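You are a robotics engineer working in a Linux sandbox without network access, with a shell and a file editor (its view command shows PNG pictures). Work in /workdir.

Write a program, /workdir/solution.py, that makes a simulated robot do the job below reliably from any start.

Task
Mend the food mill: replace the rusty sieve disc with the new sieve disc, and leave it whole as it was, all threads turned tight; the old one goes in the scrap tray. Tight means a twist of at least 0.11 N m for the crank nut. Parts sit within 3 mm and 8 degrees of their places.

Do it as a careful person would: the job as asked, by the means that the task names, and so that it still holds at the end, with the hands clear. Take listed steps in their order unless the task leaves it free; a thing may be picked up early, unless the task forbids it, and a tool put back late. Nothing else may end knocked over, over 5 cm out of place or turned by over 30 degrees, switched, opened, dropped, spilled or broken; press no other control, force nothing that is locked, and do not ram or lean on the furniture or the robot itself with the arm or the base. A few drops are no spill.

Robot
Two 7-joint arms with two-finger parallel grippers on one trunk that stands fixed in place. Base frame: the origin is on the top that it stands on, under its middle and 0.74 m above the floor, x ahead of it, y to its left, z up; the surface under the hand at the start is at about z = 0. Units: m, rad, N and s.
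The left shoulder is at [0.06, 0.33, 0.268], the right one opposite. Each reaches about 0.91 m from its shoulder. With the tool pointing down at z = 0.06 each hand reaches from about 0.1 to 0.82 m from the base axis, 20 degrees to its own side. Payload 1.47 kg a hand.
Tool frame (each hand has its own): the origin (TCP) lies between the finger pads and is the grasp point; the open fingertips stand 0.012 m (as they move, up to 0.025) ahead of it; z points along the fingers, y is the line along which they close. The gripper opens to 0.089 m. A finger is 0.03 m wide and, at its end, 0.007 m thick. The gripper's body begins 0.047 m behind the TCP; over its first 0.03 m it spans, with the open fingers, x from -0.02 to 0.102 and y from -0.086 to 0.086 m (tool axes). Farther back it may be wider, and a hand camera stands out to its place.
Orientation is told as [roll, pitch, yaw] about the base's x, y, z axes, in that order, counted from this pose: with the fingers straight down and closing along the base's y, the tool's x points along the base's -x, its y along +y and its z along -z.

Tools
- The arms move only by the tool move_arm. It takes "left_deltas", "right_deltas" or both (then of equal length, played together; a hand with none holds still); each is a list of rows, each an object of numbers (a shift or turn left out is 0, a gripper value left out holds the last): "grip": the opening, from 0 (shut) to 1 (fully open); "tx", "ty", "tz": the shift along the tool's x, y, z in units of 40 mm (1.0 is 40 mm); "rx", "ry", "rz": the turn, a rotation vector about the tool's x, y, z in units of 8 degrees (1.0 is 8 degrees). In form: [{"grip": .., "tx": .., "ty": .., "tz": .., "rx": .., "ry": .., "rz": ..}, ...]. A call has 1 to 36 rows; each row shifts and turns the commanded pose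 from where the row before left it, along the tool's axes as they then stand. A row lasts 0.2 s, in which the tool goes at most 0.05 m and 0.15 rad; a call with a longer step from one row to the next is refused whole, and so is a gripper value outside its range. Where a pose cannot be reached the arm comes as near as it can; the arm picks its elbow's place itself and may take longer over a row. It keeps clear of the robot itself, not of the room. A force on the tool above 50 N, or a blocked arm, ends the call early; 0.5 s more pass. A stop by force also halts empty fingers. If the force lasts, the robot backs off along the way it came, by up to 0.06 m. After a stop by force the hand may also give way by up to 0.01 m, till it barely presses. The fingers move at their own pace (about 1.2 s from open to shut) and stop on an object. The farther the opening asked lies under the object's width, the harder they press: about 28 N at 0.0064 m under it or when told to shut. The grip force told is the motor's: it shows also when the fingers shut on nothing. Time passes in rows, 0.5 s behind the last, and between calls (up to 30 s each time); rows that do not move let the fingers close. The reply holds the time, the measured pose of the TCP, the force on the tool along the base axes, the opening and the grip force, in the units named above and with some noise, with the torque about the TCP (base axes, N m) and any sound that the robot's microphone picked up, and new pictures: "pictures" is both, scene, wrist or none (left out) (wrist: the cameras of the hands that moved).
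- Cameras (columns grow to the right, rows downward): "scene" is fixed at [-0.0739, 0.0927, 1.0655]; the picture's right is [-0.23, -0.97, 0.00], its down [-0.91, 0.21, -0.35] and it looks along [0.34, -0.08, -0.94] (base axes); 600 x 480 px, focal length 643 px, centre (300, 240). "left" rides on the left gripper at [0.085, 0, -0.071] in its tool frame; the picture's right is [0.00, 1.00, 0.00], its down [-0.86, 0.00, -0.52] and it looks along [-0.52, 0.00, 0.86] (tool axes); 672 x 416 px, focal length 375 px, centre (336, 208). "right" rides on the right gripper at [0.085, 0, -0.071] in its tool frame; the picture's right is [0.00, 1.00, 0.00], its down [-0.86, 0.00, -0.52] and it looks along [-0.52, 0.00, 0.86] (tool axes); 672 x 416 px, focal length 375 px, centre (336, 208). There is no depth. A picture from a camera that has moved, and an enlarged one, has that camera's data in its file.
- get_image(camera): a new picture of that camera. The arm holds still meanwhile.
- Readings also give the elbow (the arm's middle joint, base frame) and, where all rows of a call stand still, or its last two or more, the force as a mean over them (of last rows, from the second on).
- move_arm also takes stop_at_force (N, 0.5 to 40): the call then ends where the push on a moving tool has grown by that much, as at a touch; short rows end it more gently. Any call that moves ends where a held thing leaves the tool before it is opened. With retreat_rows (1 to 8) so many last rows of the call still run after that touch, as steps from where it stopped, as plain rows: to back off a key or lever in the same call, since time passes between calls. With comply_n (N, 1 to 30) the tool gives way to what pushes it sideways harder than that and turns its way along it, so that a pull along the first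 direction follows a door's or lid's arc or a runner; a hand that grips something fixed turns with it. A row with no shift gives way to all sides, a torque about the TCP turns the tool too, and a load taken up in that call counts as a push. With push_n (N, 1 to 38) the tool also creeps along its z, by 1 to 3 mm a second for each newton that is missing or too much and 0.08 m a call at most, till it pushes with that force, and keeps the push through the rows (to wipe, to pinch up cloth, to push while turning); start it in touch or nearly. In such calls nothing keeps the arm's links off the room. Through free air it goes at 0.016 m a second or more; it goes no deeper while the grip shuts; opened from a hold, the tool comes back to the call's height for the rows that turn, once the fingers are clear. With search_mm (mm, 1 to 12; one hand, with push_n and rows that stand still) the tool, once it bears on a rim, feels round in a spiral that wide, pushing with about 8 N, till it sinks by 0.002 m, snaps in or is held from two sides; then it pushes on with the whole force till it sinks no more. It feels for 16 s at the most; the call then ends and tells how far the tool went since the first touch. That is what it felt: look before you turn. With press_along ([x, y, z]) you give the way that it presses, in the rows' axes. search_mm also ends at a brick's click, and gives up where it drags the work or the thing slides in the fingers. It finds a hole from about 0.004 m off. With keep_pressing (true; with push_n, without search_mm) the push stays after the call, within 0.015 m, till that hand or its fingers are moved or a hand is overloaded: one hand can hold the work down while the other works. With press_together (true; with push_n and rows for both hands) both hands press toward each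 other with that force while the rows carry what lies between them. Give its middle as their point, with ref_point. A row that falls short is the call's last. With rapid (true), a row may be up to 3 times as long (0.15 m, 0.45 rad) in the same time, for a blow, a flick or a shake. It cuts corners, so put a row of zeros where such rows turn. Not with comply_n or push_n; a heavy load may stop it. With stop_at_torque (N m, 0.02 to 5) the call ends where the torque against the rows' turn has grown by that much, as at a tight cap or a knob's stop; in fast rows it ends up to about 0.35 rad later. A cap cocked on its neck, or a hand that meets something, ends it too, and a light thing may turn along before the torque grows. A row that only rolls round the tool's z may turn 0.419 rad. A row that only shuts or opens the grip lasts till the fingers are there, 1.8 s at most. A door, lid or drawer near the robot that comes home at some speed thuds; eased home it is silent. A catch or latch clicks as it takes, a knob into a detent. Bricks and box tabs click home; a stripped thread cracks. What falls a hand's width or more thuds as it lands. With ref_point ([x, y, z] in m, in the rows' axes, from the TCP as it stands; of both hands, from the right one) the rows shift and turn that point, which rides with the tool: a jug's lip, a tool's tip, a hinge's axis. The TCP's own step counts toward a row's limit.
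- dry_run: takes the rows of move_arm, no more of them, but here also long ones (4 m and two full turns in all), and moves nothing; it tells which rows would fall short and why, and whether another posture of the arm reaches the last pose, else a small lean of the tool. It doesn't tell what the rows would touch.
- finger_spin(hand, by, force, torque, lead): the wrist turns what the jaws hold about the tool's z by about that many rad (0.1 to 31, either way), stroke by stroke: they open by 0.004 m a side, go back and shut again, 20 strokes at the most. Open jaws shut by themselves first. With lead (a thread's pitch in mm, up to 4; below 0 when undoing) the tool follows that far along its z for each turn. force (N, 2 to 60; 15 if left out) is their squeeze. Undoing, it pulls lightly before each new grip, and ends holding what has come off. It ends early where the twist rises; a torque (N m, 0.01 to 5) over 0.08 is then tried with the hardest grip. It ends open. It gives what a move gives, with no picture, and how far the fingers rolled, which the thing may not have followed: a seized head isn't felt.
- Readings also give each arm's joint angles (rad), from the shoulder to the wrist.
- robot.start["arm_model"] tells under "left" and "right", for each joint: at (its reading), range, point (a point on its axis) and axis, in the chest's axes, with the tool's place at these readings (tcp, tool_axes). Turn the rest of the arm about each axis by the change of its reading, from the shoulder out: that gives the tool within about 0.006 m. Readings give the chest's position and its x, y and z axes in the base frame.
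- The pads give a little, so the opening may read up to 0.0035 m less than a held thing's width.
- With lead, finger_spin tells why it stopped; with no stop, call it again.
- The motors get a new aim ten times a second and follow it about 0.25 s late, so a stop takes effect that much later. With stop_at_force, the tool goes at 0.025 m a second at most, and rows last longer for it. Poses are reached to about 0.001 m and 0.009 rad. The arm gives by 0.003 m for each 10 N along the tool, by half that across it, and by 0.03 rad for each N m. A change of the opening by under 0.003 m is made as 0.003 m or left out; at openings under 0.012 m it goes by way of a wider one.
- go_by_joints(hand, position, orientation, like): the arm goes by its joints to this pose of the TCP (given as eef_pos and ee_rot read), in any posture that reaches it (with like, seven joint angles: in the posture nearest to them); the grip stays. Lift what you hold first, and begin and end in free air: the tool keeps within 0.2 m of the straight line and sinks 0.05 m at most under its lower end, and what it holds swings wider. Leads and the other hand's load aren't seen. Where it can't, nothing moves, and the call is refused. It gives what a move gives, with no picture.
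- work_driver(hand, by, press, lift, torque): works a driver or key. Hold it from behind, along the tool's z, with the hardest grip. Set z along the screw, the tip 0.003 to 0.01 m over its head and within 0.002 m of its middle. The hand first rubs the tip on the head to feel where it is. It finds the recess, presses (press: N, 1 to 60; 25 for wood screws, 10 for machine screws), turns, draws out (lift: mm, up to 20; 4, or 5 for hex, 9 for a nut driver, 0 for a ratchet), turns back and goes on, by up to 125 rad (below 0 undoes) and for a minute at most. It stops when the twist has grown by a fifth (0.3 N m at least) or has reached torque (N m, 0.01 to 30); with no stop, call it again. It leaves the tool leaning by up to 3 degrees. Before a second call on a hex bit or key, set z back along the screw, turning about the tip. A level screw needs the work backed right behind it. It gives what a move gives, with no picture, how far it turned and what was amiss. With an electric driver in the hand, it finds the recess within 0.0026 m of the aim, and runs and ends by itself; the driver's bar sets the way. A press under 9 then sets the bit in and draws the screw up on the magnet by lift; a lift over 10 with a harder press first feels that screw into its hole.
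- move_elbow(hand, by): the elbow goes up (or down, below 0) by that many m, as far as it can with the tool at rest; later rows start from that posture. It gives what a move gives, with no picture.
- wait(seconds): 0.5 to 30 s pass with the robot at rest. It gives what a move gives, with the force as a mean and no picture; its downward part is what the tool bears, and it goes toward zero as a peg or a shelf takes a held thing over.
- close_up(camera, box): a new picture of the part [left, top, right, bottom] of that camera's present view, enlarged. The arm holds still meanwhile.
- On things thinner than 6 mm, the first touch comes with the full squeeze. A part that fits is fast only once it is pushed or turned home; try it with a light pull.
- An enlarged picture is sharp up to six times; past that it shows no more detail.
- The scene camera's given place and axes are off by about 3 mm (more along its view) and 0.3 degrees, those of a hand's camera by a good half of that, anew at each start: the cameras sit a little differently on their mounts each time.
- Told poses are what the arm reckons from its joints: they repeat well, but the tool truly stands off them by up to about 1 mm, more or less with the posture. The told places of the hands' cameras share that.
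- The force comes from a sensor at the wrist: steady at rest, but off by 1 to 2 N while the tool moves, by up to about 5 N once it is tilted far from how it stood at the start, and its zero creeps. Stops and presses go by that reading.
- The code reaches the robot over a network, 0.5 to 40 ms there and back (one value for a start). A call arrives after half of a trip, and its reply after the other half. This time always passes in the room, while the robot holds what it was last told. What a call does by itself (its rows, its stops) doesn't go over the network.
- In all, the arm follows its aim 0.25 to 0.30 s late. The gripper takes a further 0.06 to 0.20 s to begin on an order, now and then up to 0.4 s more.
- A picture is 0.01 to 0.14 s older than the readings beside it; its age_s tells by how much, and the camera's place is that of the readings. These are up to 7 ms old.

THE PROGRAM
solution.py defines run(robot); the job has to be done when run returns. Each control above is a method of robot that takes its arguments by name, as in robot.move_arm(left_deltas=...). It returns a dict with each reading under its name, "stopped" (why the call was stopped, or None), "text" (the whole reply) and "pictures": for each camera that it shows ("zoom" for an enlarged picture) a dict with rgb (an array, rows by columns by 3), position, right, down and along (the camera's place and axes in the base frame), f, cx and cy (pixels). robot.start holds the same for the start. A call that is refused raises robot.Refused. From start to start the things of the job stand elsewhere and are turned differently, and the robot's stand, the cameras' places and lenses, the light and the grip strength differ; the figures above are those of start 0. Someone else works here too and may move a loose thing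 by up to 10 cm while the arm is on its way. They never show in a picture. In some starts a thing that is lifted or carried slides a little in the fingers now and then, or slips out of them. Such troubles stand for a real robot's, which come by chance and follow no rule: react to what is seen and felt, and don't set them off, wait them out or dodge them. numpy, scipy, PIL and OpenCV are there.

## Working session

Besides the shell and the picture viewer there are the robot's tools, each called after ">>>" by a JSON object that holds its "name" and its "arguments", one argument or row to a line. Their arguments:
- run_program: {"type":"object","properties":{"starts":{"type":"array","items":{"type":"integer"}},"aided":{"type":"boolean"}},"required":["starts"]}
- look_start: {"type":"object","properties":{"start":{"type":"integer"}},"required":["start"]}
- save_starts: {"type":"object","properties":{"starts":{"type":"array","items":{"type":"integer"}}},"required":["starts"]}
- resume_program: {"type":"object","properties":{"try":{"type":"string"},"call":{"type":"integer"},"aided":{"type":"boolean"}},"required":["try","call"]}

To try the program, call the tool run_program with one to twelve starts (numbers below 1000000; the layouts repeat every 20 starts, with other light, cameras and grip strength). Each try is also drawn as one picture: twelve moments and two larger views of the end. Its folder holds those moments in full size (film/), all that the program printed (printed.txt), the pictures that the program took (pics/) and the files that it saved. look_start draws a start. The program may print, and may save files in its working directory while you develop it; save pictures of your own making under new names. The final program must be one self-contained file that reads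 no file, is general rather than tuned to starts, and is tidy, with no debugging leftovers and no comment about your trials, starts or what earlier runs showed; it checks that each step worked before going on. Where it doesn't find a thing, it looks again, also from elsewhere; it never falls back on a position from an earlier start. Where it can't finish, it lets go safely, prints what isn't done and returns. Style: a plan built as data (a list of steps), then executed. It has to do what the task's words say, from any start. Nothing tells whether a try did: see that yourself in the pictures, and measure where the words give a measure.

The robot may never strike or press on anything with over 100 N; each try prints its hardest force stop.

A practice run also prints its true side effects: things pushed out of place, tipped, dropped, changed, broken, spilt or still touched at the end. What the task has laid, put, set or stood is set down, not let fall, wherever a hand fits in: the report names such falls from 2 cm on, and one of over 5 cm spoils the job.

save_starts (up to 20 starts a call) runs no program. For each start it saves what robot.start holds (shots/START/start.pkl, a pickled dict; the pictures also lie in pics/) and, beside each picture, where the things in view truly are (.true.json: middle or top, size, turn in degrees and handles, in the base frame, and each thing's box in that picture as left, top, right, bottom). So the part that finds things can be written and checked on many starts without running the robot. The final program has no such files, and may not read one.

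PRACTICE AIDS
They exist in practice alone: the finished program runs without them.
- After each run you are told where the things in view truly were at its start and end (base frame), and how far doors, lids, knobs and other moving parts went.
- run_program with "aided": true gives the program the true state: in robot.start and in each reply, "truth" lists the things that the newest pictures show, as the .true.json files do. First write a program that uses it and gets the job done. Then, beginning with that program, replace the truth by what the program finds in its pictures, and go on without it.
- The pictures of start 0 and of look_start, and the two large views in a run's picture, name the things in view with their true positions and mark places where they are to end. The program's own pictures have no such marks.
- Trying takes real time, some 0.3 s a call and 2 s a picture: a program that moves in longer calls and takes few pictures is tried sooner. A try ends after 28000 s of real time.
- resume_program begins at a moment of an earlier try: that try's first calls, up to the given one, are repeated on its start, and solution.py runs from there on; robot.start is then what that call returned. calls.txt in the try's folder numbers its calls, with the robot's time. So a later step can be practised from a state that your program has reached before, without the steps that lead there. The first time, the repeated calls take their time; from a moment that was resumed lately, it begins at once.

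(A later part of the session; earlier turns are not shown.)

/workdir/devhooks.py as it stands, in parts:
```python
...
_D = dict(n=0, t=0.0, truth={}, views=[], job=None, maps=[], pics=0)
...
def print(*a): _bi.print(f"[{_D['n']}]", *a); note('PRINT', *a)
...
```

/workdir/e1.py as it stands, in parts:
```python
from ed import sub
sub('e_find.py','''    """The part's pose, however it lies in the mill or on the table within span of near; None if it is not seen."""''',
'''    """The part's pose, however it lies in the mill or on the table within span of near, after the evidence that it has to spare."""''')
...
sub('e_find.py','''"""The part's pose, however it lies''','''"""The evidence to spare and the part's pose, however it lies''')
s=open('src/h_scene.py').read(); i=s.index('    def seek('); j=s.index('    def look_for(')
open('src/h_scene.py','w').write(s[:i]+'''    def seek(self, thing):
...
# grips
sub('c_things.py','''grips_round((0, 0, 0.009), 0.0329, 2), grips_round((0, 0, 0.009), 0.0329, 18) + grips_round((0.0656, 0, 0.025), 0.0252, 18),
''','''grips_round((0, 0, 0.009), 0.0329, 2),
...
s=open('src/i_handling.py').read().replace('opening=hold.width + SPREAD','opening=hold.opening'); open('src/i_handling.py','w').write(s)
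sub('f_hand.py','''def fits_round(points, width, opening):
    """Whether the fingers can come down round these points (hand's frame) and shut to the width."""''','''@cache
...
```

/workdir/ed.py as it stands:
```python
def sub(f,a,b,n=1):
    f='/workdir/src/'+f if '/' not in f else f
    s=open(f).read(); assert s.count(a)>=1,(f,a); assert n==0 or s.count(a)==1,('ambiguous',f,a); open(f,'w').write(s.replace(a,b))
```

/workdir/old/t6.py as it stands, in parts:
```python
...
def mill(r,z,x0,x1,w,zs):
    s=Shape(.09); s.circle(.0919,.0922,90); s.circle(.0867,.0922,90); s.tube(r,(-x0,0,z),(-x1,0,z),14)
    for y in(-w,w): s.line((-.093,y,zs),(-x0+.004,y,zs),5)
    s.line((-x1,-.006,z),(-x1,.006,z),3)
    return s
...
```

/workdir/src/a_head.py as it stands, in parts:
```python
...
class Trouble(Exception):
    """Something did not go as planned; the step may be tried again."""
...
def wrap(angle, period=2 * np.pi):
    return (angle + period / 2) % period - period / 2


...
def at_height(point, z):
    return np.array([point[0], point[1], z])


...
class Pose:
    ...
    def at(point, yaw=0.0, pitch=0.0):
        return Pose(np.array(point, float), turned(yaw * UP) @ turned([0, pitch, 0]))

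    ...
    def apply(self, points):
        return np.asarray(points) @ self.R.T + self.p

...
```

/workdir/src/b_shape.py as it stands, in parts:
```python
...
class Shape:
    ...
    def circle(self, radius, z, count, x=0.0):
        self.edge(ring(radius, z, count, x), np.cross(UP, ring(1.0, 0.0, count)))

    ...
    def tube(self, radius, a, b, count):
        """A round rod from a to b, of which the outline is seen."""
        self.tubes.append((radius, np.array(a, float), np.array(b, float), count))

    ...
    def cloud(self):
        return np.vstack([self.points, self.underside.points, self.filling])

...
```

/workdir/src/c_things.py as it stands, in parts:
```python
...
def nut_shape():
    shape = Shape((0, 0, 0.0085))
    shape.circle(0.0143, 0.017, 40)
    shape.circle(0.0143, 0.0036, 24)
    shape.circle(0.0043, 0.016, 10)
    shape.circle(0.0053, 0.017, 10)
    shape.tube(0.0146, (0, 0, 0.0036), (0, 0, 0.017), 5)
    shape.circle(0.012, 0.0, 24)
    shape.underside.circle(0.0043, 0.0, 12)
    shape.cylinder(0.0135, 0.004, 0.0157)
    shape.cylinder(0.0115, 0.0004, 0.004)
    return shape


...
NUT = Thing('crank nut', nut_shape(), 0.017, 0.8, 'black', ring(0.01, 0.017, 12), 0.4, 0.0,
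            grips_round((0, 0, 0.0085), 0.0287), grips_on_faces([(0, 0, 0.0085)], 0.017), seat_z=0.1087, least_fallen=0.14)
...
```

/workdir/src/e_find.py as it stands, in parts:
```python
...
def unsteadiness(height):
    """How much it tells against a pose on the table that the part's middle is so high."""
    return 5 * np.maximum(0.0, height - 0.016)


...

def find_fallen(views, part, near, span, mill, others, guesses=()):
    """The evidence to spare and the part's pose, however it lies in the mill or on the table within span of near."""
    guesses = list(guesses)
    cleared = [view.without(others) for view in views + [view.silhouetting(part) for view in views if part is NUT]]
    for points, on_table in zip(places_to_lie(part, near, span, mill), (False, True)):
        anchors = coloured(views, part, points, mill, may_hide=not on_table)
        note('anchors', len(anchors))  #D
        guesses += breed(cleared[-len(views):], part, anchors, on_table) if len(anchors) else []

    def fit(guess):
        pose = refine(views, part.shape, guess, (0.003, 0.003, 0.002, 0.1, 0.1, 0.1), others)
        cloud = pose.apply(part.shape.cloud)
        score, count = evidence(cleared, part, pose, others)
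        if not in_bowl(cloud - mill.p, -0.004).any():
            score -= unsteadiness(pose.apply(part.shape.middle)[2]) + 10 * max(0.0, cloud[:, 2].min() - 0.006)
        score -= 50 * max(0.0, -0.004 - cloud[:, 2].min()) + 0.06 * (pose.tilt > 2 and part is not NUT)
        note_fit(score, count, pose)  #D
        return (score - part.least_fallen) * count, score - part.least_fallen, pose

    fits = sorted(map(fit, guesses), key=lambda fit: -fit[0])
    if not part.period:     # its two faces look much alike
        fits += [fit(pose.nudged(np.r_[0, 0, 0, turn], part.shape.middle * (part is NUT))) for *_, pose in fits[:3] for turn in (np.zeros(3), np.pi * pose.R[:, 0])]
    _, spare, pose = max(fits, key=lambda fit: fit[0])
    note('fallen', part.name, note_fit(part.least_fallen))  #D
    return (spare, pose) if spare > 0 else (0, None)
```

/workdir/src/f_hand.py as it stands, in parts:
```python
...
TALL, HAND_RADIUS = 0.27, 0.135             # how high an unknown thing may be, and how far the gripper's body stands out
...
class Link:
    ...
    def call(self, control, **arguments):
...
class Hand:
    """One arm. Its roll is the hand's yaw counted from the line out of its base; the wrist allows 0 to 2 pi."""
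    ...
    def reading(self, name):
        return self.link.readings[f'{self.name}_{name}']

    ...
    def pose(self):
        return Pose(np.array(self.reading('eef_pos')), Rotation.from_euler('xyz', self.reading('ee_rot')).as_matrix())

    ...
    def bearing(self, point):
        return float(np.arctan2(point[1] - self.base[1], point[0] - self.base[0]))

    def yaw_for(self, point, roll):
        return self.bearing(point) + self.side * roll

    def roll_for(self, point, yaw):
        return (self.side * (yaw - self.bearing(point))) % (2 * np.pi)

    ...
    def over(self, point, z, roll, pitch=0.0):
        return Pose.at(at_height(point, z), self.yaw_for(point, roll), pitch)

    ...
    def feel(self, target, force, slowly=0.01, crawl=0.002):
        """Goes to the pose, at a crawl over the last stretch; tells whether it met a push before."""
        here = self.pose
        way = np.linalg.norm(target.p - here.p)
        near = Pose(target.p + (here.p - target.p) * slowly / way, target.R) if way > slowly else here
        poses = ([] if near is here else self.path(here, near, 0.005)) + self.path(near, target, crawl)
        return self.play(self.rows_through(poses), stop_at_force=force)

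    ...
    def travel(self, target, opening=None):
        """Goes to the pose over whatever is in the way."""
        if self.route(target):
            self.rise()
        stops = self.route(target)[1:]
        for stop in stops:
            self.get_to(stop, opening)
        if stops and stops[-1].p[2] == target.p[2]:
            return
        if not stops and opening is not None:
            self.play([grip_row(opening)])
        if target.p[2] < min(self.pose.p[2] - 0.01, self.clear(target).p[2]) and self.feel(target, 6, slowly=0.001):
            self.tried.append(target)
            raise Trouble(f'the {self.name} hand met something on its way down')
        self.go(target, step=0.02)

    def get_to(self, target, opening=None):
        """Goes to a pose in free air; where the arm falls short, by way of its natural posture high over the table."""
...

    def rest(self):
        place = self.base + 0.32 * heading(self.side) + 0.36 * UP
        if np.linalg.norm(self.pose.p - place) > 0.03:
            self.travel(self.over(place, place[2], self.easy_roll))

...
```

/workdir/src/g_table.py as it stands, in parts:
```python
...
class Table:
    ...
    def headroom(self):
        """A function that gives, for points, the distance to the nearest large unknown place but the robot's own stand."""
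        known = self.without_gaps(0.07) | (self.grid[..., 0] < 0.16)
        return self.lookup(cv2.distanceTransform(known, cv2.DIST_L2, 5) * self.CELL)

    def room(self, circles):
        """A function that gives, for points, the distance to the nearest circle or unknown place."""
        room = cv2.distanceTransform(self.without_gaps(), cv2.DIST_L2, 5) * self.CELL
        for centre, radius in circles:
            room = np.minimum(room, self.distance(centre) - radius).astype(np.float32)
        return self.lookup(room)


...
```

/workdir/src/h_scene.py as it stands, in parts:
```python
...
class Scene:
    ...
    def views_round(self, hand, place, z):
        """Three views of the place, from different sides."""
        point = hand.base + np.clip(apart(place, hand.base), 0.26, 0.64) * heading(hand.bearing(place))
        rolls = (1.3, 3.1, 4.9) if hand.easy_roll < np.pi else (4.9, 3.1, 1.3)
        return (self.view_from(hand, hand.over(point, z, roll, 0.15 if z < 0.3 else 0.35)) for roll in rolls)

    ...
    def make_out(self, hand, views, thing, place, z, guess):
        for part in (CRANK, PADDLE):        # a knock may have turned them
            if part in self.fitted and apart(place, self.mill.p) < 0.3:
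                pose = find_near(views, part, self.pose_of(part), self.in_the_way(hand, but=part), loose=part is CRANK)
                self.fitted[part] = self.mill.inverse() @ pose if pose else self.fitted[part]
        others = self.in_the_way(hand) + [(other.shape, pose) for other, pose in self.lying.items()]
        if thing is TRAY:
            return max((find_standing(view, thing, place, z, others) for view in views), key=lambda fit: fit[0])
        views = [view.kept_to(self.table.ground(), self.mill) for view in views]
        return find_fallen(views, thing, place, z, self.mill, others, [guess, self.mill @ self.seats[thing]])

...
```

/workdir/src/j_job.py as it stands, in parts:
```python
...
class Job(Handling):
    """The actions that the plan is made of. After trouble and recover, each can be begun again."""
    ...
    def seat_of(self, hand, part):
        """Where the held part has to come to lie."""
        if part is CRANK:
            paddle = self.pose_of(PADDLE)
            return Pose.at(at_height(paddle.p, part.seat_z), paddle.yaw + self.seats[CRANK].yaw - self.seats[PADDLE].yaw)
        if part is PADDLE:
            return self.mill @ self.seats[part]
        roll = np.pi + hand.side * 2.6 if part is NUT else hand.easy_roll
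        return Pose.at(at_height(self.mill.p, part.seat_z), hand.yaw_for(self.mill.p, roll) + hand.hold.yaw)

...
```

View /workdir/a.png

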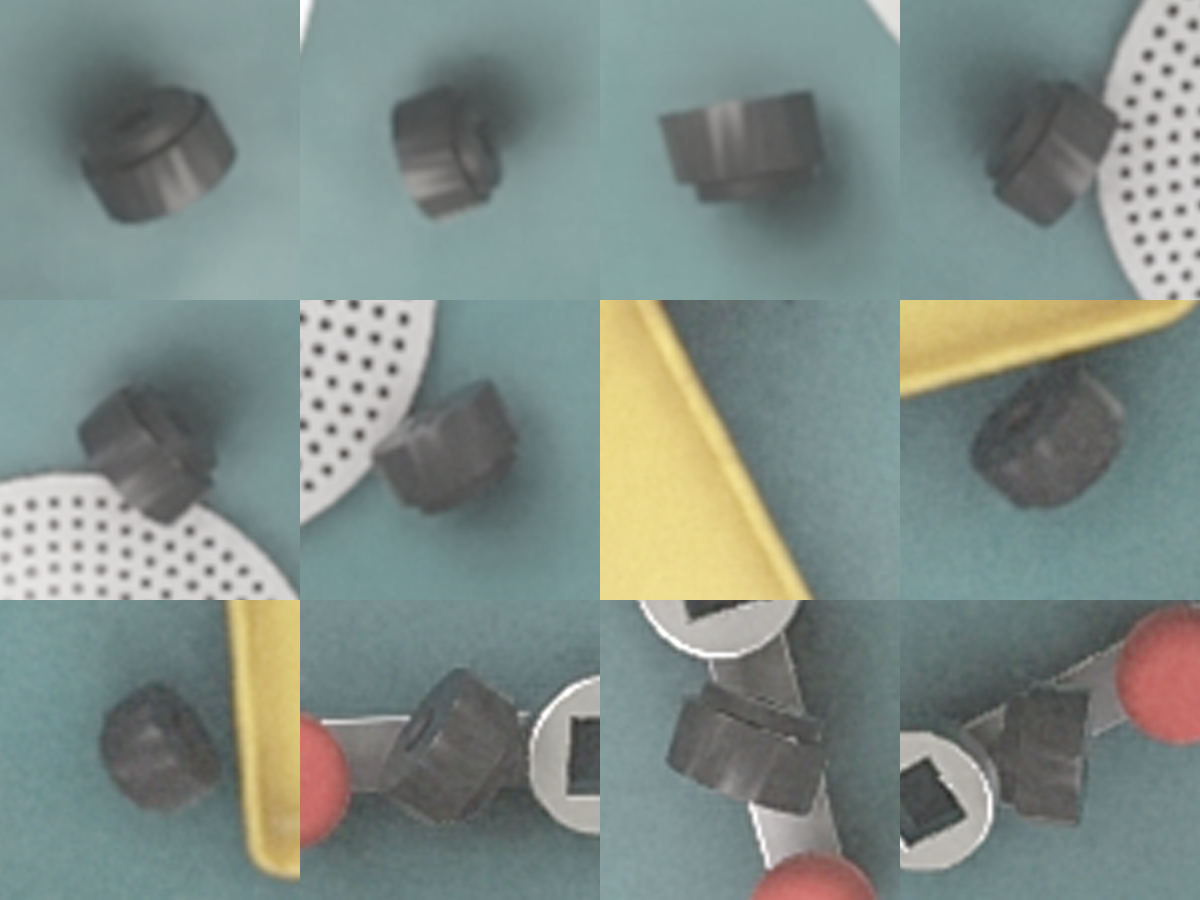

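```bash
cd /workdir && python3 - <<'E'
from ed import sub
sub('e_find.py',"def find_fallen(views, part, near, span, mill, others, guesses=()):","def find_fallen(views, part, near, span, mill, others, room, guesses):")
sub('e_find.py','''however it lies in the mill or on the table within span of near."""
    guesses = list(guesses)''','''however it lies in the mill or on the table within span of near.

    room gives the distance to the table's edge, along which dark gaps look much like parts.
    """
    guesses = list(guesses)''')
sub('e_find.py',"""            score -= unsteadiness(pose.apply(part.shape.middle)[2]) + 10 * max(0.0, cloud[:, 2].min() - 0.006)
""","""            middle = pose.apply(part.shape.middle)
            score -= unsteadiness(middle[2]) + 10 * max(0.0, cloud[:, 2].min() - 0.006) + 12 * max(0.0, 0.03 - room(middle))
""")
sub('h_scene.py',"self.mill, others, [guess,","self.mill, others, self.table.headroom(), [guess,")
sub('h_scene.py',"0.26, 0.64)","0.26, 0.58)")
sub('c_things.py',"""    shape.circle(0.012, 0.0, 24)
""","""    shape.circle(0.012, 0.0, 24)
    shape.tube(0.012, (0, 0, 0.0), (0, 0, 0.0036), 2)
""")
sub('f_hand.py',"""        for stop in stops:
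            self.get_to(stop, opening)
""","""        for stop in stops:
            if stop.p[2] < TALL and self.table.headroom()(stop.p) < 0.1 and self.feel(stop, 8, slowly=0.001):
                self.tried.append(target)
                raise Trouble(f'the {self.name} hand met something on its way')
            self.get_to(stop, opening)
        if stops:
            self.raise_elbow()
""")
sub('f_hand.py',"""    def rest(self):""","""    def raise_elbow(self):
        \"\"\"An elbow that has sunk aside uses up the wrist's range.\"\"\"
        if self.pose.tilt < 0.2 and abs(wrap(self.wrist + np.pi - self.roll_for(self.pose.p, self.pose.yaw))) > 0.55:
            self.link.call('move_elbow', hand=self.name, by=0.3)

    def rest(self):""")
sub('f_hand.py',"""    def roll_for(self, point, yaw):""","""    def yaw_with_wrist(self, point, wrist):
        \"\"\"The hand's yaw over the point with its wrist at that angle, in the arm's present posture.\"\"\"
        return self.pose.yaw + self.bearing(point) - self.bearing(self.pose.p) + self.side * (wrist - self.wrist)

    def roll_for(self, point, yaw):""")
sub('j_job.py',"""        roll = np.pi + hand.side * 2.6 if part is NUT else hand.easy_roll
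        return Pose.at(at_height(self.mill.p, part.seat_z), hand.yaw_for(self.mill.p, roll) + hand.hold.yaw)""","""        wrist = hand.side * 2.5 if part is NUT else hand.easy_roll - np.pi
        return Pose.at(at_height(self.mill.p, part.seat_z), hand.yaw_with_wrist(self.mill.p, wrist) + hand.hold.yaw)""")
E
cat > x5.py <<'E'
def run(robot):
    job = Job(robot); h = job.right; job.table.known[:] = True
    def show(w): print(w, h.pose.p.round(3), np.round(h.reading('joint angles'), 2), np.round(h.reading('elbow'), 2), 'off', round(wrap(h.wrist + np.pi - h.roll_for(h.pose.p, h.pose.yaw)), 2), _D['t'])
    job.left.rest(); Hand.raise_elbow = lambda s: None
    for place, roll in (((0.22, -0.09), 3.0), ((0.3, -0.35), 1.2), ((0.45, -0.45), 5.0)):
        for by in (-0.25, 0.3, 0.3):
            h.travel(h.over(place, 0.18, roll)); show('at')
            r = h.link.call('move_elbow', hand='right', by=by); show(by); print(r['stopped'], r['text'][:100].split(chr(10))[0])
E
python3 build.py x5.py
```

```text
2228 lines
```

>>> {"name": "run_program", "arguments": {
  "starts": [3],
  "aided": true
}}

```text
start 3: the program ran to its end; ended at 42 s after 19 calls; force stops 0; side effects: none; picture: runs/039_start3/film.png
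truly, at the start (base frame, m): food mill bowl middle [0.247, -0.044, 0.059], turned -110.0 degrees; sieve disc middle [0.303, -0.353, 0.01], turned -136.0 degrees; mill paddle middle [0.219, -0.097, 0.07], turned -110.0 degrees; mill crank middle [0.211, -0.119, 0.11], turned -110.0 degrees; crank nut middle [0.222, -0.089, 0.117], turned -110.0 degrees; rusty sieve disc middle [0.222, -0.089, 0.042], turned -110.0 degrees; leaflet middle [0.608, -0.1, 0.133], turned -75.0 degrees; scrap tray middle [0.3, 0.27, 0.01], turned -90.0 degrees
truly, at the end (base frame, m): food mill bowl middle [0.247, -0.044, 0.059], turned -110.0 degrees; sieve disc middle [0.303, -0.353, 0.01], turned -136.0 degrees; mill paddle middle [0.219, -0.097, 0.07], turned -110.0 degrees; mill crank middle [0.211, -0.119, 0.11], turned -110.0 degrees; crank nut middle [0.222, -0.089, 0.117], turned -110.0 degrees; rusty sieve disc middle [0.222, -0.089, 0.042], turned -110.0 degrees; leaflet middle [0.608, -0.1, 0.133], turned -75.0 degrees
[2] at [ 0.22 -0.09  0.18] [ 0.96 -0.59  0.03  2.71  0.01  1.02 -0.16] [-0.01 -0.43  0.54] off -0.01 9.1
[3] -0.25 [ 0.22 -0.09  0.18] [-0.52 -1.6   1.01  2.59  1.09  1.87 -1.16] [-0.17 -0.15  0.29] off -1.01 11.2
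[3] None t: 11.2
[4] at [ 0.22 -0.09  0.18] [-0.51 -1.59  1.    2.59  1.08  1.88 -1.15] [-0.17 -0.15  0.29] off -1.01 12.6
[5] 0.3 [ 0.22  -0.09   0.181] [ 0.69 -0.62  0.28  2.71  0.19  1.04 -0.3 ] [-0.05 -0.4   0.54] off -0.16 14.5
[5] None t: 14.5
[6] at [ 0.22 -0.09  0.18] [ 0.68 -0.61  0.28  2.71  0.19  1.03 -0.31] [-0.05 -0.4   0.54] off -0.16 15.8
[7] 0.3 [ 0.22 -0.09  0.18] [ 0.68 -0.61  0.28  2.71  0.19  1.03 -0.31] [-0.05 -0.4   0.54] off -0.16 16.7
[7] None t: 16.7
[8] at [ 0.3   -0.35   0.181] [ 0.39 -0.9  -0.43  2.83 -0.36  1.18 -1.61] [-0.12 -0.42  0.49] off 0.33 19.8
[9] -0.25 [ 0.3  -0.35  0.18] [ 1.39 -1.77 -0.91  2.71 -1.03  2.01 -0.85] [ 0.05 -0.63  0.24] off 1.09 21.5
[9] None t: 21.5
[10] at [ 0.3  -0.35  0.18] [ 1.37 -1.73 -0.91  2.7  -1.02  1.99 -0.86] [ 0.04 -0.63  0.25] off 1.08 22.9
[11] 0.3 [ 0.3  -0.35  0.18] [ 0.29 -0.85 -0.34  2.82 -0.28  1.16 -1.69] [-0.12 -0.4   0.5 ] off 0.26 24.6
[11] None t: 24.6
[12] at [ 0.3  -0.35  0.18] [ 0.28 -0.87 -0.35  2.84 -0.29  1.15 -1.69] [-0.12 -0.4   0.5 ] off 0.26 25.9
[13] 0.3 [ 0.3  -0.35  0.18] [ 0.12 -0.83 -0.19  2.84 -0.16  1.12 -1.79] [-0.12 -0.36  0.5 ] off 0.14 26.9
[13] None t: 26.9
[14] at [ 0.451 -0.45   0.18 ] [-0.65 -0.15  0.34  2.34  0.06  0.95  1.8 ] [ 0.08 -0.32  0.56] off -0.05 33.9
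[15] -0.25 [ 0.451 -0.45   0.179] [-2.06 -1.43  1.18  2.22  1.22  1.79  0.95] [ 0.24 -0.1   0.33] off -0.91 36.2
[15] None t: 36.2
[16] at [ 0.45  -0.45   0.181] [-2.06 -1.43  1.18  2.22  1.22  1.79  0.96] [ 0.24 -0.1   0.33] off -0.91 37.5
[17] 0.3 [ 0.45 -0.45  0.18] [-1.07 -0.2   0.75  2.34  0.16  0.95  1.73] [ 0.08 -0.3   0.56] off -0.13 39.6
[17] None t: 39.6
[18] at [ 0.45  -0.449  0.18 ] [-1.07 -0.2   0.75  2.34  0.17  0.95  1.73] [ 0.08 -0.29  0.56] off -0.13 40.9
[19] 0.3 [ 0.45  -0.449  0.18 ] [-1.07 -0.2   0.75  2.34  0.17  0.95  1.73] [ 0.08 -0.29  0.56] off -0.13 41.8
[19] None t: 41.8
```

```bash
cd /workdir; ls; wc -l src/*
```

```text
a.png
aided1.py
b.png
build.py
dev.py
devhooks.py
e1.py
e2.py
ed.py
found.pkl
joints.py
lastv.py
lg.sh
m0.png
m1.png
m2l.pkl
m2left.pkl
m2r.pkl
m2right.pkl
m9r.pkl
mj2.pkl
mj9.pkl
mont.py
mot1.py
old
pics
runs
shots
solution.py
src
start0
t1.py
t10.py
t11.py
t12.py
t13.py
t14.py
t15.py
t16.py
t17.py
t2.py
t3.py
t4.py
t5.py
t6.py
t7.py
t8.py
t9.py
x1.py
x2.py
x3.py
x4.py
x5.py
xdrop.py
yaws.py
   115 src/a_head.py
   102 src/b_shape.py
   215 src/c_things.py
   228 src/d_view.py
   295 src/e_find.py
   345 src/f_hand.py
    76 src/g_table.py
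   244 src/h_scene.py
   245 src/i_handling.py
   211 src/j_job.py
    58 src/k_plan.py
  2134 total
```

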